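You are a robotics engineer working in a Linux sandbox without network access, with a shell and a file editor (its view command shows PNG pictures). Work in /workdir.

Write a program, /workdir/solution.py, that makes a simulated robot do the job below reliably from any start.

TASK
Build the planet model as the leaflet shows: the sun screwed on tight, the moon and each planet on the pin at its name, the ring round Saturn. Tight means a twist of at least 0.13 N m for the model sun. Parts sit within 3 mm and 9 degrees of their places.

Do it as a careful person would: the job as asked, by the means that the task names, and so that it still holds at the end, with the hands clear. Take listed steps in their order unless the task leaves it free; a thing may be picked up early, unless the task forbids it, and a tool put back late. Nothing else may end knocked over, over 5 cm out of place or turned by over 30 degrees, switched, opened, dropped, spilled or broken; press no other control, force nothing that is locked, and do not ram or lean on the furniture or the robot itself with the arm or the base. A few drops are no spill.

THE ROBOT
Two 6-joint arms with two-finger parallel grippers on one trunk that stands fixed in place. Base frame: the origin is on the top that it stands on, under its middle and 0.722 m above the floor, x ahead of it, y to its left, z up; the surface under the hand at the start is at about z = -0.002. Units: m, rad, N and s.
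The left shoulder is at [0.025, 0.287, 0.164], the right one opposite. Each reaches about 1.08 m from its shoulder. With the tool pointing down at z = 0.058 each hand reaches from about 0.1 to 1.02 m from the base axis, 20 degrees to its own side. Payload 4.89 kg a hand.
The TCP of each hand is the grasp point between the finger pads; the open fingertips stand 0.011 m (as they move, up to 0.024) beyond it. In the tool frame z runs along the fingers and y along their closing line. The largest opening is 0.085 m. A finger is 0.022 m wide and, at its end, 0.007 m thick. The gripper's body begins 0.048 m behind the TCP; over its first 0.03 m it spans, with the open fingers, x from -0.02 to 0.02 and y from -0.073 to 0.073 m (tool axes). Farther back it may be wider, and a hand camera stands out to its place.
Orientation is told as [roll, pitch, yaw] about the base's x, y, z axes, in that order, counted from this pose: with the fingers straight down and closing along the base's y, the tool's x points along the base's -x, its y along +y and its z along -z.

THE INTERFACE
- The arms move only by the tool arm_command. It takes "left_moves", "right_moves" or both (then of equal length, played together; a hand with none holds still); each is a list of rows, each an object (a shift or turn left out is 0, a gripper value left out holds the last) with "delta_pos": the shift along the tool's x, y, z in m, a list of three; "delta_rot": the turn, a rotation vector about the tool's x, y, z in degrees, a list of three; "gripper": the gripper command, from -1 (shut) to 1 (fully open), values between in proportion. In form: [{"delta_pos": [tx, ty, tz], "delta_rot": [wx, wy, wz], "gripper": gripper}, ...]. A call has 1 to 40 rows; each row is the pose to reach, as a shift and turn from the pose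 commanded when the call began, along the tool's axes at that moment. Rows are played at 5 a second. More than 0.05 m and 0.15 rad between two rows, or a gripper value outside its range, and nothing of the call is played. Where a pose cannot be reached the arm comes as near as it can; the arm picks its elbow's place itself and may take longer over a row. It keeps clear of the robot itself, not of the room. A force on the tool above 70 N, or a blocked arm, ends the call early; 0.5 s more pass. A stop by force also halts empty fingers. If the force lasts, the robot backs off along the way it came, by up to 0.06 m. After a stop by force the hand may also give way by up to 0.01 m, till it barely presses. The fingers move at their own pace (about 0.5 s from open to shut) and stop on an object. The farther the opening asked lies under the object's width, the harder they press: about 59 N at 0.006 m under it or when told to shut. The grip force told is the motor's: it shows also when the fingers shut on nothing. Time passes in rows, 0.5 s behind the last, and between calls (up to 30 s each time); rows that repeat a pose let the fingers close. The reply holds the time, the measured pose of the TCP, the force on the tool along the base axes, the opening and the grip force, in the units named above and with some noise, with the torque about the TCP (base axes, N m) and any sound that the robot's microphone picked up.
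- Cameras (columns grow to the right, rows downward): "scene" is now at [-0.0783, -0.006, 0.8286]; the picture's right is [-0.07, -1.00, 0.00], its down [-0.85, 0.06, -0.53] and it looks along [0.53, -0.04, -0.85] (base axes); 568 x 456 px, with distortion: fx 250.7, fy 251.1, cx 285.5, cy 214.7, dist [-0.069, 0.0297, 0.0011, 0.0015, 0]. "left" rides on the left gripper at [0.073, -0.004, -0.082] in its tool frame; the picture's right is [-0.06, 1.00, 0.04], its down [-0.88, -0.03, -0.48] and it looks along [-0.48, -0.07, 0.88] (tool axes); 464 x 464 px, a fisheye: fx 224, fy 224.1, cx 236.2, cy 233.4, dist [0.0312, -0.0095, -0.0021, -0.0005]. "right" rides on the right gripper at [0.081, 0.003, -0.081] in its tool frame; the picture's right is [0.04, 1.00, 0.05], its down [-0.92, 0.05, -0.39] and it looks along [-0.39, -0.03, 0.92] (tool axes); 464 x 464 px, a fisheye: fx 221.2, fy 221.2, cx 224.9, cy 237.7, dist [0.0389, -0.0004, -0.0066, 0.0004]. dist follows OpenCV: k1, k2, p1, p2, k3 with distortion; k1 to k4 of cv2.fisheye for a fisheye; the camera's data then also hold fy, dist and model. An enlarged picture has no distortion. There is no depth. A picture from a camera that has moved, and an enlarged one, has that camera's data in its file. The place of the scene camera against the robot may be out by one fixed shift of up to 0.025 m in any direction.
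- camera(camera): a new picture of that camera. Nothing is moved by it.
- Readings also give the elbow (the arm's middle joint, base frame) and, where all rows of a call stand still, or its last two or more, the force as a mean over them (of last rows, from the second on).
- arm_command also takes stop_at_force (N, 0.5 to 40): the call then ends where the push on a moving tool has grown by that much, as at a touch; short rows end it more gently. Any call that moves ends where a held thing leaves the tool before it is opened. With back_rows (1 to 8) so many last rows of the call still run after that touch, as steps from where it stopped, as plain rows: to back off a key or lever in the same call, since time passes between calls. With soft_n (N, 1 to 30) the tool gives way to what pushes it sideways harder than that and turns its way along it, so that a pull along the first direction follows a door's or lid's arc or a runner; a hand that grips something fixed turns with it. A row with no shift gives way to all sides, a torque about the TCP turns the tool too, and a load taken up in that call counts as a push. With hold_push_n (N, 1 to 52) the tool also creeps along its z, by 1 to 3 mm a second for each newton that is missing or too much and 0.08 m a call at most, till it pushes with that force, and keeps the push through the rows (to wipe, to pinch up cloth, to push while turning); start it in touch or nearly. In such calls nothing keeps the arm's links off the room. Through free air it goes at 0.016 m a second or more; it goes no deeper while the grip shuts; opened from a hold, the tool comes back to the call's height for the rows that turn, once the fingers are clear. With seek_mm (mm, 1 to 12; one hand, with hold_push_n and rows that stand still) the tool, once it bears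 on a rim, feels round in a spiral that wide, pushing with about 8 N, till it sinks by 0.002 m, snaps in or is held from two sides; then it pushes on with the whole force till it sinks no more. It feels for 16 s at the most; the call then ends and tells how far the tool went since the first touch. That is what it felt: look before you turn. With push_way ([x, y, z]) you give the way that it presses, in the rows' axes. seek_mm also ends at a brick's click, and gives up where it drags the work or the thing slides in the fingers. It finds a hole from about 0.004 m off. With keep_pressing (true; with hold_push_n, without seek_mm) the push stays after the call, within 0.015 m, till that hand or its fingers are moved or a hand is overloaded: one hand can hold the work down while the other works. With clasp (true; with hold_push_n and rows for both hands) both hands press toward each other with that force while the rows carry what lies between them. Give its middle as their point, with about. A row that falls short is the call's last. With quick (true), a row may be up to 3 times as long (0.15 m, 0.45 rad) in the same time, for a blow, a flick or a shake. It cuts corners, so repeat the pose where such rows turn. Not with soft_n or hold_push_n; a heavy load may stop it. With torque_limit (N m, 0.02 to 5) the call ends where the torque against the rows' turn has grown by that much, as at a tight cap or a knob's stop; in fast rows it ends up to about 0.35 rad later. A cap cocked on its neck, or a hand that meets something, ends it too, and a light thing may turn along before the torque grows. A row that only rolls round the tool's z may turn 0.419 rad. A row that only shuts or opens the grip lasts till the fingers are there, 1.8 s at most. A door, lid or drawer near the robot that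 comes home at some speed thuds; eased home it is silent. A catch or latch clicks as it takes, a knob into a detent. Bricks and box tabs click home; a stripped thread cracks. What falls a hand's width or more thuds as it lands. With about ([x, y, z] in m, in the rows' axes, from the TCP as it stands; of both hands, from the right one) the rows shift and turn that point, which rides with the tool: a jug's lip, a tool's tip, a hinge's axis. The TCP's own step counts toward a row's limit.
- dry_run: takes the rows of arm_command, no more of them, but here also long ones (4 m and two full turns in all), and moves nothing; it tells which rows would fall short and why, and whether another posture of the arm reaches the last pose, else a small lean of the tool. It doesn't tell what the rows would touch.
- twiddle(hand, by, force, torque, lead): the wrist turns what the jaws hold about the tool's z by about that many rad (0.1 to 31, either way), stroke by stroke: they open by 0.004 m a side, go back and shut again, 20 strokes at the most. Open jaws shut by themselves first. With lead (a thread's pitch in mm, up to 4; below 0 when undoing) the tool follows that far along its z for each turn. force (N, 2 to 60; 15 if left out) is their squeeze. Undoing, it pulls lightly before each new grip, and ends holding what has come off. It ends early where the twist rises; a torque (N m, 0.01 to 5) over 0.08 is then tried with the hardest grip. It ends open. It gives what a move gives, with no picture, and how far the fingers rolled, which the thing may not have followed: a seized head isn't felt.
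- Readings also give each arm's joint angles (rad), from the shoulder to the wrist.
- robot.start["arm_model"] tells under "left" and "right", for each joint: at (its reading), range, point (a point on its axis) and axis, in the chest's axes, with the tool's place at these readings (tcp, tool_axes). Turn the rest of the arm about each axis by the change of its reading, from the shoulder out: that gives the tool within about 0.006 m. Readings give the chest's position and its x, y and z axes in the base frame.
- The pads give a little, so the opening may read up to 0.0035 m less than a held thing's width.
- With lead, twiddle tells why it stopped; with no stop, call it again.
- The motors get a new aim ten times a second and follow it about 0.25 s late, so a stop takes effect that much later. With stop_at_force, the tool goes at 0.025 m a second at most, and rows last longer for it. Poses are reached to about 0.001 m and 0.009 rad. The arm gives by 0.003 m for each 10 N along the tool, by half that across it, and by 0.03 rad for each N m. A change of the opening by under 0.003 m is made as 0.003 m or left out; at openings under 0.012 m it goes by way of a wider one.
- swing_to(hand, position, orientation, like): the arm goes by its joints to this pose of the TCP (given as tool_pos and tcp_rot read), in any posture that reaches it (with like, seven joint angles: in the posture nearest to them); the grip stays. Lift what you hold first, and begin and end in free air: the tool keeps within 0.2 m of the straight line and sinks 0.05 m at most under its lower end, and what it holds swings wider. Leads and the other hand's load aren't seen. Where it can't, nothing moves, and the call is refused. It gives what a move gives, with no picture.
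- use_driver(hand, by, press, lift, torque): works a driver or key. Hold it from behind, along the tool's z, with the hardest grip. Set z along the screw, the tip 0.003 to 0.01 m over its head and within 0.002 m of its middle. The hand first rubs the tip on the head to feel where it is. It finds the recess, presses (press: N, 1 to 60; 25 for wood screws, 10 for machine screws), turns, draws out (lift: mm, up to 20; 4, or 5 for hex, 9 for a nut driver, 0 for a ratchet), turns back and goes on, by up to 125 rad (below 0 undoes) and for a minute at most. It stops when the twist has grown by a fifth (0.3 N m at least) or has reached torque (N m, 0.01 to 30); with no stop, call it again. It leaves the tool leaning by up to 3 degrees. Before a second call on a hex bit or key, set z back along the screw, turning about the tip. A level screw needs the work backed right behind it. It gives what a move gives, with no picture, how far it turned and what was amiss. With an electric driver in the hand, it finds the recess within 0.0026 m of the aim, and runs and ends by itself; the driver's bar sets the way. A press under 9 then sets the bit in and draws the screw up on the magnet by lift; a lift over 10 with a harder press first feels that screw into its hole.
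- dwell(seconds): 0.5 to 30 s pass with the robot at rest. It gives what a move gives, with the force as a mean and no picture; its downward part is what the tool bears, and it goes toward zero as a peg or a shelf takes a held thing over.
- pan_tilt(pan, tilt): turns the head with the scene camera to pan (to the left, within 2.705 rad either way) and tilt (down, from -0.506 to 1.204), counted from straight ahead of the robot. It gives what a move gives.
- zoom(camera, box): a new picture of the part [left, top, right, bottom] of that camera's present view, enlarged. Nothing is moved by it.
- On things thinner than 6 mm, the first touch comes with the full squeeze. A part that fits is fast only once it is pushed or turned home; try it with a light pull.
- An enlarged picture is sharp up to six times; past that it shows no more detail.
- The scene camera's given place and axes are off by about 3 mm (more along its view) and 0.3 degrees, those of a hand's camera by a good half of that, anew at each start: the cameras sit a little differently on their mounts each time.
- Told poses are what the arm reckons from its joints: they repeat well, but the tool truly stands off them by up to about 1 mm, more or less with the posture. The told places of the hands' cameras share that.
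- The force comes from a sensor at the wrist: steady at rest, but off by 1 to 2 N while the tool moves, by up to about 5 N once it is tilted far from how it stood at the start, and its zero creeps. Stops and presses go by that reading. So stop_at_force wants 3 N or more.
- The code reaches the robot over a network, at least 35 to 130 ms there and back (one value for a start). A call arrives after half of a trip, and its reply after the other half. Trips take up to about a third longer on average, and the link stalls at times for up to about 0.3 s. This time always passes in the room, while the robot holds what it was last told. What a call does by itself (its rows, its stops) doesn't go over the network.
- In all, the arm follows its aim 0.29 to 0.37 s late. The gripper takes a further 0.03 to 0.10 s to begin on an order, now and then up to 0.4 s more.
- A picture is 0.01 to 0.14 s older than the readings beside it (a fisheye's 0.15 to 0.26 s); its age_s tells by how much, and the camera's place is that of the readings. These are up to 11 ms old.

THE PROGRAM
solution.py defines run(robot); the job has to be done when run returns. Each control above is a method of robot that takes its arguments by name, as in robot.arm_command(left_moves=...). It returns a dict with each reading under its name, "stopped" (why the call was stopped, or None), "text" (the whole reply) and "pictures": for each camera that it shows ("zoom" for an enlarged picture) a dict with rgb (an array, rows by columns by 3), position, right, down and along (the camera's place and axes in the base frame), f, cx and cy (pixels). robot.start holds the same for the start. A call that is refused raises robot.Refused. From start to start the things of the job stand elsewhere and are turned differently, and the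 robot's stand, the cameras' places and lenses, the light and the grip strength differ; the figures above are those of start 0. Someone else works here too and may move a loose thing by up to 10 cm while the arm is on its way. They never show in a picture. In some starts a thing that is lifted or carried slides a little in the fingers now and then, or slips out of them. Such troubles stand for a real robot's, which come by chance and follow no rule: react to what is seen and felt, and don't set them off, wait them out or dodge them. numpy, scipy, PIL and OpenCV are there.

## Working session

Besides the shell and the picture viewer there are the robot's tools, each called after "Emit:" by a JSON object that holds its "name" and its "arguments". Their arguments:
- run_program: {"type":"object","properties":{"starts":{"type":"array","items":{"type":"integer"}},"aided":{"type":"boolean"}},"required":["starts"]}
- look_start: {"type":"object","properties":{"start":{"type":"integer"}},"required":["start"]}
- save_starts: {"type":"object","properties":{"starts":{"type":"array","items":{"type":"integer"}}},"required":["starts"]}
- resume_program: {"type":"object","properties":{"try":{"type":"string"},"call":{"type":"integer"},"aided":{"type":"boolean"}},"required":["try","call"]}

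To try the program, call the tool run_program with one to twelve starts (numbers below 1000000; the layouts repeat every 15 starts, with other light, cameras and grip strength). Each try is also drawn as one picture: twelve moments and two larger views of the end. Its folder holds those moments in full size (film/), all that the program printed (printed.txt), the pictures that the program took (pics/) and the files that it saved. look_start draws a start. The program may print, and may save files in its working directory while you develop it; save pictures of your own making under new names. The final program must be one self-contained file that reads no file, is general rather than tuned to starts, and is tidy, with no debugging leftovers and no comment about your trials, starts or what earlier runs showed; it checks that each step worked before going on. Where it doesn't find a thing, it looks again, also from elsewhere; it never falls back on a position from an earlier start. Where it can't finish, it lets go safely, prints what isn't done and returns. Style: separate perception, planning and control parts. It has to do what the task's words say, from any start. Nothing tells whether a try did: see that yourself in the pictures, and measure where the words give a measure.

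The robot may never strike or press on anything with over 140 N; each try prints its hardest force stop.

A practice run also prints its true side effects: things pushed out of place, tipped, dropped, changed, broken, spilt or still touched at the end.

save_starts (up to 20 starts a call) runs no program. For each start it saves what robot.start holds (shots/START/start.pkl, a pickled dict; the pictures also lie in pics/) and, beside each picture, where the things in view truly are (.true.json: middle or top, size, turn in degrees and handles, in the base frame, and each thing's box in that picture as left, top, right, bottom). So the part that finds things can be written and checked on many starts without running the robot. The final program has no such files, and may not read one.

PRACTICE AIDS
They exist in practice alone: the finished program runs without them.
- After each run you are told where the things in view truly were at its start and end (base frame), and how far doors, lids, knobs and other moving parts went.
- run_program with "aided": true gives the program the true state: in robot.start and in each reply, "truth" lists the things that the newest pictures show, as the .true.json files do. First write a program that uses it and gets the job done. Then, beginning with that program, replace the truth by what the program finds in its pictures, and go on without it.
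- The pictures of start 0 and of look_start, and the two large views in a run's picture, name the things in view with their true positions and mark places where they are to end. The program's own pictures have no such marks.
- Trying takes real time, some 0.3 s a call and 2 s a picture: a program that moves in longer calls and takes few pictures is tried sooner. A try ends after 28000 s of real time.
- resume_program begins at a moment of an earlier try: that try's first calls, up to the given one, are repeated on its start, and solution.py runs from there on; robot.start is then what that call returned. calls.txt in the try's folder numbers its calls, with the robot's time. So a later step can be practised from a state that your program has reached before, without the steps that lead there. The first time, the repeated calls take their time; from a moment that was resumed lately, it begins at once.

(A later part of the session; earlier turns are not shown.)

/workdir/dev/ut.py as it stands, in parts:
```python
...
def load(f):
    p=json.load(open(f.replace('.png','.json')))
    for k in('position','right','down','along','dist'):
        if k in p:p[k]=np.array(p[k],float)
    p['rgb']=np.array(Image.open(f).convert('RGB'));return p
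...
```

```bash
cd /workdir && cat dev/lib0.py dev/ut.py dev/reach.py dev/kit1.py
```

```text
import numpy as np, time, pickle, cv2
from scipy.spatial.transform import Rotation as Rot
R0=np.diag([-1.,1,-1])
def down(yaw,pitch=0,roll=0): return Rot.from_euler('xyz',[roll,pitch,yaw]).as_matrix()@R0
def camR(p): return np.array([p['right'],p['down'],p['along']],float).T
def project(p,X):
    c=(np.atleast_2d(X)-p['position'])@camR(p)
    if p.get('model')=='fisheye':
        r=np.hypot(c[:,0],c[:,1]);th=np.arctan2(r,c[:,2]);k=p['dist']
        d=th*(1+k[0]*th**2+k[1]*th**4+k[2]*th**6+k[3]*th**8)/np.maximum(r,1e-9)
        x,y=c[:,0]*d,c[:,1]*d
    else:
        x,y=c[:,0]/c[:,2],c[:,1]/c[:,2]
        if 'dist' in p:
            k1,k2,p1,p2,k3=p['dist'];r2=x*x+y*y;g=1+k1*r2+k2*r2**2+k3*r2**3
            x,y=x*g+2*p1*x*y+p2*(r2+2*x*x),y*g+p1*(r2+2*y*y)+2*p2*x*y
    return np.c_[p['f']*x+p['cx'],p.get('fy',p['f'])*y+p['cy']]
class Bot:
    def __init__(s,robot):
        s.r=robot;s.last=robot.start;s.mount={};s.intr={}
        for h in('left','right'):
            src=robot.start if h in robot.start.get('pictures',{}) else robot.camera(camera=h)
            p=src['pictures'][h];t,R=s.pose(h)
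            s.mount[h]=(R.T@(p['position']-t),R.T@camR(p));s.intr[h]={k:v for k,v in p.items() if k!='rgb'}
    def pose(s,h):
        return np.array(s.last[h+'_tool_pos']),Rot.from_euler('xyz',s.last[h+'_tcp_rot']).as_matrix()@R0
    def call(s,name,**k):
        r=getattr(s.r,name)(**k)
        if 'left_tool_pos' in r: s.last=r
        return r
    def rows(s,h,pos,R=None,g=None,step=0.045,hold=0):
        t,Rc=s.pose(h)
        if R is None:R=Rc
        d=Rc.T@(np.array(pos)-t);w=Rot.from_matrix(Rc.T@R).as_rotvec()
        n=int(max(1,np.ceil(np.linalg.norm(d)/step),np.ceil(np.linalg.norm(w)/0.14)))
        rows=[{'delta_pos':(d*min(i,n)/n).tolist(),'delta_rot':np.degrees(w*min(i,n)/n).tolist()} for i in range(1,n+1+hold)]
        if g is not None:
            for r in rows:r['gripper']=g
        return rows
    def move(s,h,pos,R=None,g=None,step=0.045,hold=0,**k):
        return s.call('arm_command',**{h+'_moves':s.rows(h,pos,R,g,step,hold)},**k)
    def grip(s,h,w,n=1):
        return s.call('arm_command',**{h+'_moves':[{'gripper':float(np.clip(w/0.085*2-1,-1,1))}]*n})
    def cam(s,h):
        t,R=s.pose(h);p=dict(s.intr[h]);p['position']=t+R@s.mount[h][0];C=R@s.mount[h][1]
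        p['right'],p['down'],p['along']=C.T;return p
    def zoom(s,h,X,rad):
        p=s.cam(h);d=np.array(X)-p['position'];d/=np.linalg.norm(d);a=np.cross(d,p['down']);a/=np.linalg.norm(a);b=np.cross(d,a)
        uv=project(p,[X+rad*(a*np.cos(t)+b*np.sin(t)) for t in np.arange(12)*np.pi/6])
        box=np.clip(np.r_[uv.min(0),uv.max(0)],0,463).round().astype(int).tolist()
        r=s.call('zoom',camera=h,box=box);z=r['pictures']['zoom']
        print('zoom',h,box,z['f'],z['cx'],z['cy'],project(z,X).round())
        return z
    def show(s,h,tag=''):
        l=s.last;print(tag,l['time'],l[h+'_tool_pos'],l[h+'_tcp_rot'],'F',l[h+'_contact_force'],'T',l[h+'_ft_torque'],'w',l[h+'_gripper_width'],l[h+'_gripper_force'],l['stopped'])
def thing(tr,n): return [t for t in tr if t['name']==n]
import json,glob,numpy as np,cv2,sys
sys.path.insert(0,'/workdir/dev')
from PIL import Image
from lib0 import project,camR,down,R0,Rot
def load(f):
    p=json.load(open(f.replace('.png','.json')))
    for k in('position','right','down','along','dist'):
        if k in p:p[k]=np.array(p[k],float)
    p['rgb']=np.array(Image.open(f).convert('RGB'));return p
def lay(s):
    return json.load(open(f'/workdir/lay/{s%15}.json'))
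def get(s,n): return [t for t in lay(s) if t['name']==n][0]
def frame(t):
    a=np.radians(t['yaw']);return np.array([t['centre'][0],t['centre'][1],t['foot_top_z'][0]]),np.array([np.cos(a),np.sin(a),0]),np.array([-np.sin(a),np.cos(a),0])
def ortho(p,o,ex,ey,w,h):
    x,y=np.meshgrid(np.arange(w),np.arange(h))
    uv=project(p,o+x.reshape(-1,1)*ex+y.reshape(-1,1)*ey).astype(np.float32).reshape(h,w,2)
    return cv2.remap(p['rgb'],uv[...,0],uv[...,1],cv2.INTER_CUBIC)
def tile(ims,cols,out):
    h=max(i.shape[0] for i in ims);w=max(i.shape[1] for i in ims)
    W=np.zeros((h*((len(ims)+cols-1)//cols),w*cols,3),np.uint8)
    for k,i in enumerate(ims):
        if i.ndim==2:i=np.dstack([i]*3)
        W[h*(k//cols):h*(k//cols)+i.shape[0],w*(k%cols):w*(k%cols)+i.shape[1]]=i
    Image.fromarray(W).save(out)
from ut import *
Z=np.array([0,0,1.])
def links(h,p,a,flip=1):
    m=np.array([1,-1 if h=='left' else 1,1.]);p=p*m;a=a*m
    B=np.array([0.06,-0.42,0.164]);W=p-0.242*a;r=np.hypot(*(W-B)[:2])
    q1=np.arctan2(*(W-B)[1::-1])-np.arcsin(0.134/r);e=np.array([np.cos(q1),np.sin(q1),0]);l=np.cross(Z,e)
    d=flip*np.cross(a,l);d/=np.linalg.norm(d);w2=W-0.1*d;x,z=(w2-B)@e,(w2-B)[2];D=np.hypot(x,z)
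    if D>0.8165:return None
    q2=np.arctan2(x,z)-np.arccos((0.425**2+D*D-0.392**2)/(2*0.425*D))
    up=np.sin(q2)*e+np.cos(q2)*Z;S=B+0.138*l;E=B+0.007*l+0.425*up
    L=[(B+0.038*l,B+0.158*l,0.06),(S,S+0.4*up,0.05),(E,w2-0.127*l,0.04),(w2-0.147*l,w2,0.04),(w2,W,0.04),(W-0.02*a,p-0.08*a,0.045)]
    return [(u*m,v*m,r) for u,v,r in L],q1,q2,D
def clear(L,t):
    o,u,v=frame(t);w=v*np.cos(1.08)+Z*np.sin(1.08);o=o-0.0935*v;n=np.cross(u,w);out=[]
    for a,b,r in L:
        P=np.linspace(a,b,40)-o
        out.append((np.sqrt(np.maximum(abs(P@u)-0.21,0)**2+np.maximum(abs(P@w-0.15)-0.15,0)**2+(P@n)**2)-r-0.002).min())
    return min(out),np.argmin(out)
def ax(t,az): return np.array([np.sin(t)*np.cos(az),np.sin(t)*np.sin(az),-np.cos(t)])
if __name__=='__main__':
  for s in range(15):
    lf=get(s,'leaflet');print('layout',s)
    line=''
    for t in lay(s):
        if t['centre'][0]>0.5 and 'base' not in t['name']:
            p=np.array(t['centre']);res=[]
            for tilt in(0,15,30):
                best=(-1,0)
                for az in range(0,360,15):
                    a=ax(np.radians(tilt),np.radians(az));k=links('right',p-0.015*a,a)
                    if k: best=max(best,(clear(k[0],lf)[0],az))
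                res.append(int(best[0]*1000))
            lt=None
            for tilt in range(0,70,2):
                a=ax(np.radians(tilt),np.arctan2(p[1]-0.42,p[0]-0.06));k=links('left',p-0.015*a,a)
                if k and k[3]<0.805: lt=tilt;break
            line+=f"{t['name'].replace('model ','')[:4]} R{res} L{lt}; "
    print('  ',line)
from ut import *
from scipy.optimize import least_squares
from scipy.ndimage import gaussian_filter1d
UP=np.array([0,0,1.])
def unit(v): return v/np.linalg.norm(v,axis=-1,keepdims=True)
class V:
    def __init__(s,p):
        s.rgb=p['rgb'].astype(np.float32);s.p0=p['position'];s.C0=Rot.from_matrix(camR(p)).as_matrix();s.f=p['f'];s.c=np.array([p['cx'],p['cy']]);s.set(np.zeros(6))
    def set(s,e,d=0): s.pos=s.p0+s.C0@e[:3]+d;s.C=s.C0@Rot.from_rotvec(e[3:]).as_matrix()
    def pr(s,X):
        c=(X-s.pos)@s.C;return s.f*c[...,:2]/np.maximum(c[...,2:],1e-3)+s.c
    def snap(s,P,T,reach,line):
        uv=s.pr(P);t=unit(s.pr(P+1e-4*T)-uv);n=np.c_[t[:,1],-t[:,0]]
        R=max(2.5,reach*s.f/np.median((P-s.pos)@s.C[:,2]));ts=np.arange(-R-4,R+4,0.5)
        q=(uv[:,None]+ts[None,:,None]*n[:,None]).astype(np.float32)
        pf=cv2.remap(cv2.GaussianBlur(s.rgb,(0,0),0.8),q[...,0],q[...,1],cv2.INTER_LINEAR)
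        if line: st=-gaussian_filter1d(pf.mean(2),max(1.5,0.0008*s.f/np.median((P-s.pos)@s.C[:,2])),axis=1,order=2)*6
        else: st=np.linalg.norm(gaussian_filter1d(pf,1,axis=1,order=1),axis=2)
        i=st[:,8:-8].argmax(1)+8;k=np.arange(len(i));a,b,c=st[k,i-1],st[k,i],st[k,i+1]
        off=ts[i]+0.5*np.clip(0.5*(a-c)/(a-2*b+c-1e-9),-1,1)
        ok=(q.min((1,2))>0)&(q.max((1,2))<463)&(b>=a)&(b>=c)&(b>1.2)
        return uv+off[:,None]*n,n,ok
def circ(c,r,n,a0=0,a1=2*np.pi):
    a=np.linspace(a0,a1,n,endpoint=False);return np.array(c)+r*np.c_[np.cos(a),np.sin(a),0*a],np.c_[-np.sin(a),np.cos(a),0*a]
def seg(a,b,n): return np.linspace(a,b,n),np.tile(unit(np.array(b)-a),(n,1))
def cyl(c,r,z0,z1,eye,n=8):
    d=(eye-c)*[1,1,0];D=np.linalg.norm(d);d/=D;s=np.cross(UP,d);sn=min(r/D,0.9);o=[]
    for g in(-1,1):
        q=c+r*(g*s*np.sqrt(1-sn*sn)+d*sn);o.append(seg(q+z0*UP,q+z1*UP,n))
    return np.vstack([o[0][0],o[1][0]]),np.vstack([o[0][1],o[1][1]])
N=['sun','mercury','venus','earth','moon','mars','jupiter','saturn','uranus','neptune']
P0=[(-0.123,0),(-0.0745,-0.044),(-0.0532,0.0473),(-0.0217,-0.0305),(0.007,-0.0665),(0.002,0.045),(0.0418,-0.0397),(0.0716,0.0447),(0.1092,-0.0446),(0.138,0.0297)]
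par=dict(e=np.array([0,-.76,-1.6,-3.6,2.3,-3.8])/1000,pose=[0.3784,-0.0684,0.022,2.4232,0.97],xy=np.ravel(P0),rad=[np.hypot(x+0.123,y) for i,(x,y) in enumerate(P0) if i not in(0,4)],ac=[-0.123,0],w=[0.09],hr=[0.0062],
  post=[0.004,0.02,0.0023,0.028,0.0013],stud=[0.008,0.018,0.004,0.0285,0.003])
def pack(d): return np.concatenate([np.array(v,float) for v in d.values()])
def unpack(x):
    o={};i=0
    for k,v in par.items():o[k]=x[i:i+len(v)];i+=len(v)
    return o
def model(d,v,pins):
    x,y,z,a,k=d['pose'];R=Rot.from_rotvec([0,0,a]).as_matrix();eye=(v.pos-[x,y,z])@R/k;xy=d['xy'].reshape(-1,2);out=[]
    for j,r in enumerate(d['rad']):
        h=2.0 if j<2 else np.arcsin(0.085/par['rad'][j]);out.append(circ([*d['ac'],0],r,50,-h,h)+(1,))
    w=d['w'][0]
    if not hasattr(v,'eye'): v.eye=eye
    for g in(-1,1):
        if g*v.eye[1]<0.08:out+=[seg([-0.16,g*w,0],[0.16,g*w,0],40)+(0,)]
        if g*v.eye[0]<0.155:out+=[seg([g*0.165,-0.08,0],[g*0.165,0.08,0],25)+(0,)]
    for c in xy[6:]: out.append(circ([*c,0],d['hr'][0],30)+(0,))
    if pins:
      for j,c in enumerate(xy[:6]):
        r1,z1,r2,z2,r3=d['post' if j else 'stud'];c=np.r_[c,0]
        out+=[cyl(c,r1,0.002,0.018,eye)+(0,),cyl(c,r2,0.024,0.026,eye,4)+(0,),circ(c+z1*UP,r1,20)+(0,),circ(c+z2*UP,r3,20)+(0,)]
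    return [(k*P@R.T+[x,y,z],T@R.T,l) for P,T,l in out]
if __name__=='__main__':
  fs=sorted(glob.glob('/workdir/runs/007_start4/pics/*zoom.png'))[:-11];vs=[V(load(f)) for f in fs];vs=[v for v in vs if v.f>150]
  x=pack(par)
  for reach,pins in((0.0015,0),(0.001,1),(0.001,1),(0.0007,1),(0.0006,1),(0.0004,1)):
    d=unpack(x);obs=[]
    for v in vs:
        v.set(d['e']);o=[v.snap(P,T,reach,l) for P,T,l in model(d,v,pins)];obs.append([np.concatenate([a[i] for a in o]) for i in range(3)])
    x0=x.copy()
    def res(x):
        d=unpack(x);r=[d['e']/[.002,.002,.002,.003,.003,.003]*3,(x-x0)*10]
        for v,(q,n,ok) in zip(vs,obs):
            v.set(d['e']);P=np.vstack([m[0] for m in model(d,v,pins)]);r.append((((v.pr(P)-q)*n).sum(1)*((P-v.pos)@v.C[:,2])/v.f*1000)[ok]/0.2)
        return np.concatenate(r)
    s=least_squares(res,x,loss='cauchy',f_scale=max(1,reach/0.001),x_scale=1e-3,max_nfev=6);x=s.x;print(reach,np.median(abs(s.fun))*0.2,len(s.fun))
  d=unpack(x)
  for k,v in d.items():print(k,(v*1000).round(2))
  xy=d['xy'].reshape(-1,2)-d['xy'][:2];print((np.hypot(*xy.T)*1000).round(2),np.degrees(np.arctan2(xy[:,1],xy[:,0])).round(2))
  ims=[]
  for v in vs[:2]+vs[9:15]:
    im=v.rgb.astype(np.uint8).copy()
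    for P,T,l in model(d,v,1):
        for q in v.pr(P):
            if abs(q).max()<1000:cv2.circle(im,tuple((q*16).astype(int)),14,(255,0,0),-1,cv2.LINE_AA,4)
    ims.append(im)
  tile(ims,4,'/workdir/pics/a.png')
```

```bash
cd /workdir && cat dev/e4.py dev/e5.py mont.py; ls runs/007_start4/pics runs/008_start4/pics | head -150; python -c "
import json
for t in json.load(open('lay/4.json')): print(t)"
```

```text
def run(robot):
    b=Bot(robot);tr=list(robot.start['truth']);h='left'
    cmd=list(b.pose(h))
    def sync(): cmd[:]=b.pose(h)
    def go(p,R=None,tag=None,step=0.045,**kw):
        R=cmd[1] if R is None else R
        p=np.array(p,float);d=cmd[1].T@(p-cmd[0]);w=Rot.from_matrix(cmd[1].T@R).as_rotvec()
        n=int(max(1,np.ceil(np.linalg.norm(d)/step),np.ceil(np.linalg.norm(w)/0.14)))
        b.call('arm_command',left_moves=[{'delta_pos':(d*i/n).tolist(),'delta_rot':np.degrees(w*i/n).tolist()} for i in range(1,n+1)],**kw)
        cmd[:]=[p,R]
        if tag is not None or b.last['stopped']: rep(f'{tag} cmdz {p[2]:.4f}')
    def rep(tag):
        b.show(h,tag);ex=[l for l in b.last['text'].split('\n') if not l.startswith(('left','right','time','chest','head'))]
        if ex:print('   ',ex)
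    b.move('right',[0.2,-0.18,0.48],down(0))
    a=2.4215;u=np.array([np.cos(a),np.sin(a),0]);v=np.array([-u[1],u[0],0]);c=np.array([0.37844,-0.06841,0.0238])-0.001*u;Z=np.array([0,0,1.]);k=0.964
    y0=a-np.pi
    P={'sun':(-123,0),'earth':(-21,-30),'moon':(8,-68),'saturn':(73,45)}
    P={n:c+k*(x*u+y*v)/1000 for n,(x,y) in P.items()}
    T={t['name']:np.array(t['centre']) for t in tr}
    def pick(p,w,y=y0):
        p=np.array(p)+[0,0.001,0];go([p[0],p[1],0.15],down(y));b.grip(h,w);go(p,None,'down');b.zoom(h,p-0.01*Z,0.04);b.grip(h,0);rep('closed');b.zoom(h,p-0.01*Z,0.04)
        for dz in(0.002,0.003,0.005,0.01):go(cmd[0]+dz*Z,None,'lift')
        go([p[0],p[1],0.16]);b.zoom(h,p-0.01*Z,0.04)
    def showit():
        p,R=cmd;go([0.3,0.1,0.25]);go([0.3,0.1,0.3],down(0.3,1.75))
        uv=project(robot.start['pictures']['scene'],b.pose('left')[0]+0.02*b.pose('left')[1][:,2])[0]
        b.call('zoom',camera='scene',box=[uv[0]-35,uv[1]-30,uv[0]+35,uv[1]+30]);go([0.3,0.1,0.25],R)
    def put(p,n,w):
        go([p[0],p[1],0.16]);go(p+0.002*Z);go(cmd[0]+p+0.002*Z-b.pose(h)[0]);print('aim',p);b.zoom(h,p-0.02*Z,0.04)
        for i in range(n):
            go(cmd[0]-0.0015*Z,None,'push')
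            if abs(b.last['left_contact_force'][2])>35:break
        b.zoom(h,p-0.03*Z,0.04)
        for i in range(12):
            go(cmd[0]+0.002*Z,None,'back')
            if abs(b.last['left_contact_force'][2])<4:break
        go(cmd[0]+0.0015*Z,None,'pull');go(cmd[0]-0.003*Z,None,'push')
        b.grip(h,w);go([p[0],p[1],0.16])
    pick(T['model sun']+[0,0,0.006],0.07);showit()
    p=P['sun']+(0.027*k+0.024*k+0.0075)*Z
    go([p[0],p[1],0.16],down(y0-1.5));go(p+0.003*Z);go(cmd[0]+p+0.003*Z-b.pose(h)[0],None,'above');print('aim',p)
    b.call('arm_command',left_moves=[{}]*10,hold_push_n=6);rep('push')
    b.zoom(h,p-0.01*Z,0.05)
    for i in range(3):
        b.call('twiddle',hand=h,by=31,force=20,torque=0.2,lead=1.25);rep('tw');b.zoom(h,p-0.01*Z,0.05)
    sync();b.grip(h,0.07);go([p[0],p[1],0.16])
    pick(T['model earth']+[0,0,0.012],0.04);showit()
    put(P['earth']+(0.027*k+0.012*k+0.012)*Z,20,0.04)
    pick([0.508,-0.26,0.08],0.03)
    put(P['saturn']+(0.073)*Z,25,0.03)
    print([t for t in b.call('camera',camera='scene')['truth'] if t['name'] in('model earth','model sun','long rod')])
def run(robot):
    b=Bot(robot);h='left';Z=np.array([0,0,1.])
    b.move('right',[0.2,-0.18,0.48],down(0))
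    az=-0.93;e=np.array([np.cos(az),np.sin(az),0]);B=np.array([0.06,0.42,0])
    def D(p,a):
        W=p-0.242*a;m=np.array([1,-1,1.]);W=(W-[0.06,0.42,0.164])*m;a=a*m;q=np.arctan2(W[1],W[0])-np.arcsin(0.134/np.hypot(*W[:2]));l=np.array([-np.sin(q),np.cos(q),0]);d=np.cross(a,l);d/=np.linalg.norm(d)
        return round(np.linalg.norm(W-0.1*d-0.134*l),4)
    for tilt in(0,20,40):
        R=Rot.from_rotvec(np.radians(tilt)*np.cross(e,Z)).as_matrix()@down(az+2.8)
        b.move(h,B+0.8*e+0.14*Z,R)
        t,Rc=b.pose(h)
        for r in np.arange(0.86,1.1,0.01):
            p=B+r*e+0.04*Z
            if not 0.78<D(p,R[:,2])<0.825: continue
            x=robot.dry_run(left_moves=[{'delta_pos':(Rc.T@(p-t)).tolist()}])
            print(tilt,round(r,3),D(p,R[:,2]),x['text'][:250].replace('\n','|'))
        for r in np.arange(0.84,1.1,0.01):
            p=B+r*e+0.14*Z
            if not 0.78<D(p,R[:,2])<0.825: continue
            t0=b.last['time'];b.move(h,p,R);t,Rc=b.pose(h);print('real',D(p,R[:,2]),D(t,Rc[:,2]),((t-p)*1000).round(1),b.last['left_joint angles'][3],b.last['stopped'],round(b.last['time']-t0,1),[l for l in b.last['text'].split('\n') if not l.startswith(('left_','right','time','chest','head','left joints'))])
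    print(list(x))
import sys,glob
from PIL import Image, ImageDraw
def mont(files,out,cols=3,size=None):
    ims=[Image.open(f).convert('RGB') for f in files]
    if size: ims=[i.resize((size,int(size*i.height/i.width)),Image.LANCZOS) for i in ims]
    w=max(i.width for i in ims);h=max(i.height for i in ims)
    W=Image.new('RGB',(w*cols,h*((len(ims)+cols-1)//cols)))
    for k,i in enumerate(ims):
        ImageDraw.Draw(i).text((3,3),files[k].split('/')[-1],fill=(255,0,255))
        W.paste(i,(w*(k%cols),h*(k//cols)))
    W.save(out)
if __name__=='__main__':
    mont(sys.argv[4:],sys.argv[1],int(sys.argv[2]),int(sys.argv[3]) or None)
runs/007_start4/pics:
000_left.json
000_left.png
000_right.json
000_right.png
000_scene.json
000_scene.png
005_zoom.json
005_zoom.png
009_zoom.json
009_zoom.png
010_zoom.json
010_zoom.png
011_zoom.json
011_zoom.png
012_zoom.json
012_zoom.png
013_zoom.json
013_zoom.png
014_zoom.json
014_zoom.png
015_zoom.json
015_zoom.png
016_zoom.json
016_zoom.png
019_zoom.json
019_zoom.png
023_zoom.json
023_zoom.png
024_zoom.json
024_zoom.png
025_zoom.json
025_zoom.png
026_zoom.json
026_zoom.png
027_zoom.json
027_zoom.png
028_zoom.json
028_zoom.png
029_zoom.json
029_zoom.png
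030_zoom.json
030_zoom.png
034_zoom.json
034_zoom.png
035_zoom.json
035_zoom.png
036_zoom.json
036_zoom.png
037_zoom.json
037_zoom.png
038_zoom.json
038_zoom.png
039_zoom.json
039_zoom.png
040_zoom.json
040_zoom.png
041_zoom.json
041_zoom.png
045_zoom.json
045_zoom.png
046_zoom.json
046_zoom.png
047_zoom.json
047_zoom.png
048_zoom.json
048_zoom.png
049_zoom.json
049_zoom.png
050_zoom.json
050_zoom.png
051_zoom.json
051_zoom.png
052_zoom.json
052_zoom.png
082_zoom.json
082_zoom.png
083_zoom.json
083_zoom.png
084_zoom.json
084_zoom.png
085_zoom.json
085_zoom.png
086_zoom.json
086_zoom.png
087_zoom.json
087_zoom.png
090_zoom.json
090_zoom.png
091_zoom.json
091_zoom.png
092_zoom.json
092_zoom.png
093_zoom.json
093_zoom.png
094_zoom.json
094_zoom.png

runs/008_start4/pics:
000_left.json
000_left.png
000_right.json
000_right.png
000_scene.json
000_scene.png
006_zoom.json
006_zoom.png
008_zoom.json
008_zoom.png
015_zoom.json
015_zoom.png
019_zoom.json
019_zoom.png
027_zoom.json
027_zoom.png
029_zoom.json
029_zoom.png
031_zoom.json
031_zoom.png
034_zoom.json
034_zoom.png
041_zoom.json
041_zoom.png
043_zoom.json
043_zoom.png
050_zoom.json
050_zoom.png
054_zoom.json
054_zoom.png
060_zoom.json
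060_zoom.png
082_zoom.json
082_zoom.png
101_zoom.json
101_zoom.png
103_zoom.json
103_zoom.png
110_zoom.json
110_zoom.png
114_zoom.json
114_zoom.png
142_zoom.json
142_zoom.png
155_scene.json
155_scene.png
{'name': 'model mercury', 'centre': [0.153, 0.155, 0.019], 'size': [0.018, 0.018, 0.016], 'yaw': 113.0, 'tilt': 0, 'foot_top_z': [0.011, 0.027]}
{'name': 'model venus', 'centre': [0.588, -0.228, 0.022], 'size': [0.024, 0.024, 0.023], 'yaw': -21.0, 'tilt': 0, 'foot_top_z': [0.011, 0.033]}
{'name': 'model earth', 'centre': [0.278, 0.129, 0.023], 'size': [0.026, 0.026, 0.024], 'yaw': -158.0, 'tilt': 0, 'foot_top_z': [0.011, 0.035]}
{'name': 'model moon', 'centre': [0.589, -0.146, 0.018], 'size': [0.015, 0.015, 0.013], 'yaw': 32.0, 'tilt': 0, 'foot_top_z': [0.011, 0.024]}
{'name': 'model mars', 'centre': [0.673, -0.219, 0.021], 'size': [0.021, 0.021, 0.02], 'yaw': 168.0, 'tilt': 0, 'foot_top_z': [0.011, 0.03]}
{'name': 'long rod', 'centre': [0.508, -0.26, 0.048], 'size': [0.012, 0.011, 0.081], 'yaw': -61.0, 'tilt': 0, 'foot_top_z': [0.007, 0.088]}
{'name': 'model jupiter', 'centre': [0.234, 0.167, 0.032], 'size': [0.045, 0.045, 0.043], 'yaw': 139.0, 'tilt': 0, 'foot_top_z': [0.011, 0.054]}
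{'name': 'long rod', 'centre': [0.544, -0.292, 0.048], 'size': [0.012, 0.011, 0.081], 'yaw': -132.0, 'tilt': 0, 'foot_top_z': [0.007, 0.088]}
{'name': 'model saturn', 'centre': [0.629, -0.181, 0.028], 'size': [0.042, 0.042, 0.035], 'yaw': 139.0, 'tilt': 0, 'foot_top_z': [0.011, 0.046]}
{'name': 'planet ring', 'centre': [0.218, 0.097, 0.014], 'size': [0.056, 0.055, 0.004], 'yaw': 126.0, 'tilt': 0, 'foot_top_z': [0.012, 0.016]}
{'name': 'short rod', 'centre': [0.138, 0.065, 0.035], 'size': [0.012, 0.011, 0.055], 'yaw': -149.0, 'tilt': 0, 'foot_top_z': [0.007, 0.062]}
{'name': 'model uranus', 'centre': [0.187, 0.209, 0.025], 'size': [0.03, 0.03, 0.028], 'yaw': 160.0, 'tilt': 0, 'foot_top_z': [0.011, 0.039]}
{'name': 'short rod', 'centre': [0.174, 0.034, 0.035], 'size': [0.012, 0.011, 0.055], 'yaw': 15.0, 'tilt': 0, 'foot_top_z': [0.007, 0.062]}
{'name': 'model neptune', 'centre': [0.548, -0.193, 0.025], 'size': [0.029, 0.029, 0.027], 'yaw': 178.0, 'tilt': 0, 'foot_top_z': [0.011, 0.038]}
{'name': 'model sun', 'centre': [0.629, -0.318, 0.029], 'size': [0.052, 0.052, 0.049], 'yaw': -95.0, 'tilt': 0, 'foot_top_z': [0.004, 0.053]}
{'name': 'leaflet', 'centre': [0.269, -0.292, 0.128], 'size': [0.42, 0.193, 0.265], 'yaw': 135.0, 'tilt': 0, 'foot_top_z': [-0.005, 0.261]}
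{'name': 'planet model base', 'centre': [0.379, -0.07, 0.027], 'size': [0.319, 0.174, 0.045], 'yaw': 139.0, 'tilt': 0, 'foot_top_z': [0.004, 0.05]}
```

View /workdir/start0/pics/000_scene.png

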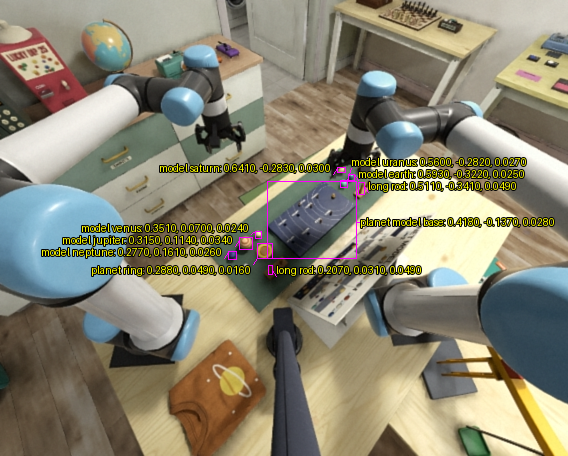

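```bash
cd /workdir && P=runs/007_start4/pics; python mont.py pics/m1.png 4 400 $P/005_zoom.png $P/009_zoom.png $P/019_zoom.png $P/023_zoom.png $P/082_zoom.png $P/083_zoom.png $P/084_zoom.png $P/086_zoom.png $P/090_zoom.png $P/091_zoom.png $P/092_zoom.png $P/094_zoom.png; P=runs/008_start4/pics; python mont.py pics/m2.png 4 400 $P/006_zoom.png $P/008_zoom.png $P/041_zoom.png $P/043_zoom.png $P/050_zoom.png $P/054_zoom.png $P/060_zoom.png $P/082_zoom.png $P/101_zoom.png $P/103_zoom.png $P/110_zoom.png $P/114_zoom.png; cat runs/008_start4/printed.txt | cut -c1-250 | head -40
```

```text
down cmdz 0.0350 8.4 [0.6234, -0.2738, 0.0412] [0.0, -0.003, -0.67] F [-0.1, 0.4, 0.1] T [-0.06, -0.04, -0.02] w 0.0704 0.2 None
zoom left [113, 240, 232, 359] 672.5 423.5 -60.5 [[266. 191.]]
closed 9.8 [0.623, -0.2742, 0.0414] [0.0, -0.005, -0.669] F [-0.1, 0.1, -0.1] T [-0.03, -0.01, 0.01] w 0.0 38.2 None
zoom left [114, 240, 233, 359] 673.6 419.6 -60.6 [[263. 192.]]
lift cmdz 0.0370 10.7 [0.6231, -0.2743, 0.0436] [0.0, -0.005, -0.669] F [-0.1, 0.1, -0.7] T [-0.03, -0.01, -0.02] w 0.0 38.4 None
lift cmdz 0.0400 11.6 [0.6228, -0.2742, 0.0467] [0.0, -0.005, -0.669] F [0.2, -0.1, -0.4] T [0.03, 0.02, -0.02] w 0.0 38.4 None
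lift cmdz 0.0450 12.5 [0.623, -0.2742, 0.0518] [0.0, -0.005, -0.669] F [0.1, -0.3, -1.0] T [0.04, 0.01, -0.03] w 0.0 38.1 None
lift cmdz 0.0550 13.4 [0.6228, -0.2742, 0.0611] [0.0, -0.005, -0.669] F [0.2, 0.2, -0.6] T [-0.03, 0.03, -0.03] w 0.0 38.0 None
zoom left [160, 183, 229, 252] 1424.4 422.3 251.3 [[242. 230.]]
above cmdz 0.0781 30.6 [0.4704, -0.1468, 0.0838] [0.0, 0.002, -2.169] F [-0.3, 0.2, 0.0] T [-0.04, -0.05, -0.01] w 0.0 38.6 None
aim [ 0.46832761 -0.14726227  0.080464  ]
push 33.3 [0.4703, -0.1466, 0.0733] [0.002, 0.0, -2.169] F [-1.7, 2.1, 6.7] T [0.01, 0.08, 0.03] w 0.0 38.0 None
zoom left [122, 188, 307, 372] 443.8 255.1 75.0 [[238. 198.]]
tw 35.6 [0.47, -0.1465, 0.0733] [0.002, 0.0, -2.169] F [-0.2, -0.2, 0.0] T [0.04, 0.02, 0.01] w 0.0 38.4 the jaws are shut, and hold nothing
    ['fingers rolled: 0.0', 'strokes: 0', 'stopped: the jaws are shut, and hold nothing']
zoom left [122, 188, 307, 372] 443.8 255.1 75.0 [[239. 197.]]
tw 37.8 [0.47, -0.1466, 0.0733] [0.002, 0.0, -2.169] F [0.1, 0.0, 0.1] T [0.01, 0.03, 0.02] w 0.0 39.1 the jaws are shut, and hold nothing
    ['fingers rolled: 0.0', 'strokes: 0', 'stopped: the jaws are shut, and hold nothing']
zoom left [122, 188, 307, 372] 443.8 255.1 75.0 [[239. 197.]]
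tw 40.1 [0.47, -0.1466, 0.0733] [0.002, 0.0, -2.169] F [0.6, -0.2, 0.1] T [0.04, 0.09, 0.01] w 0.0 38.2 the jaws are shut, and hold nothing
    ['fingers rolled: 0.0', 'strokes: 0', 'stopped: the jaws are shut, and hold nothing']
zoom left [122, 188, 307, 372] 443.8 255.1 75.0 [[239. 197.]]
down cmdz 0.0350 48.0 [0.2774, 0.1309, 0.0344] [0.003, 0.0, -0.719] F [-0.3, -0.2, 0.2] T [0.02, -0.05, 0.0] w 0.04 0.0 None
zoom left [144, 198, 289, 343] 614.9 253.1 67.3 [[237. 207.]]
closed 49.2 [0.2771, 0.1305, 0.0348] [0.001, -0.002, -0.719] F [-1.5, -2.1, 0.8] T [-0.02, 0.03, -0.02] w 0.0255 48.6 None
zoom left [145, 198, 290, 342] 615.8 249.6 69.2 [[237. 209.]]
lift cmdz 0.0370 50.1 [0.2772, 0.1304, 0.0348] [0.002, 0.002, -0.719] F [-2.7, -1.3, -1.8] T [0.0, 0.02, -0.02] w 0.0255 48.9 None
lift cmdz 0.0400 51.0 [0.2774, 0.1302, 0.0379] [0.002, 0.0, -0.719] F [-2.2, -1.7, -2.6] T [-0.01, 0.09, -0.01] w 0.0255 48.9 None
lift cmdz 0.0450 51.9 [0.2776, 0.1303, 0.044] [0.003, -0.002, -0.719] F [0.4, -0.1, -0.7] T [0.02, 0.04, -0.04] w 0.0255 48.5 None
lift cmdz 0.0550 52.8 [0.2777, 0.1303, 0.0542] [0.003, -0.002, -0.719] F [0.3, 0.1, -0.7] T [0.0, 0.04, -0.03] w 0.0255 48.8 None
zoom left [182, 155, 258, 230] 1288.4 248.3 403.0 [[235. 238.]]
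aim [ 0.41348148 -0.06067899  0.073396  ]
zoom left [151, 188, 284, 321] 696.6 251.1 109.2 [[235. 216.]]
push cmdz 0.0749 67.1 [0.4137, -0.0606, 0.074] [-0.004, 0.0, -0.723] F [-0.3, 0.1, -0.3] T [-0.01, -0.06, -0.02] w 0.0255 48.8 None
push cmdz 0.0734 68.0 [0.4135, -0.0606, 0.073] [-0.004, 0.0, -0.723] F [0.0, 0.2, 0.1] T [-0.01, 0.0, -0.03] w 0.0255 48.8 None
push cmdz 0.0719 68.9 [0.4135, -0.0604, 0.0724] [-0.004, 0.002, -0.723] F [-1.0, 1.0, 2.3] T [0.01, -0.01, -0.01] w 0.0255 48.4 None
push cmdz 0.0704 69.8 [0.4131, -0.0603, 0.072] [-0.004, 0.002, -0.723] F [-2.1, 1.5, 4.9] T [0.0, 0.01, -0.01] w 0.0255 49.0 None
push cmdz 0.0689 70.7 [0.4126, -0.0601, 0.0686] [-0.004, 0.002, -0.723] F [-0.8, 0.0, 0.1] T [0.0, 0.05, 0.0] w 0.0255 48.2 None
push cmdz 0.0674 71.6 [0.4129, -0.0601, 0.0676] [-0.005, 0.003, -0.723] F [-3.4, 0.8, 1.4] T [-0.02, 0.08, -0.01] w 0.0255 49.4 None
push cmdz 0.0659 72.5 [0.4128, -0.0601, 0.0658] [-0.004, 0.0, -0.723] F [-0.2, 0.4, 0.5] T [0.0, 0.06, -0.01] w 0.0255 48.1 None
```

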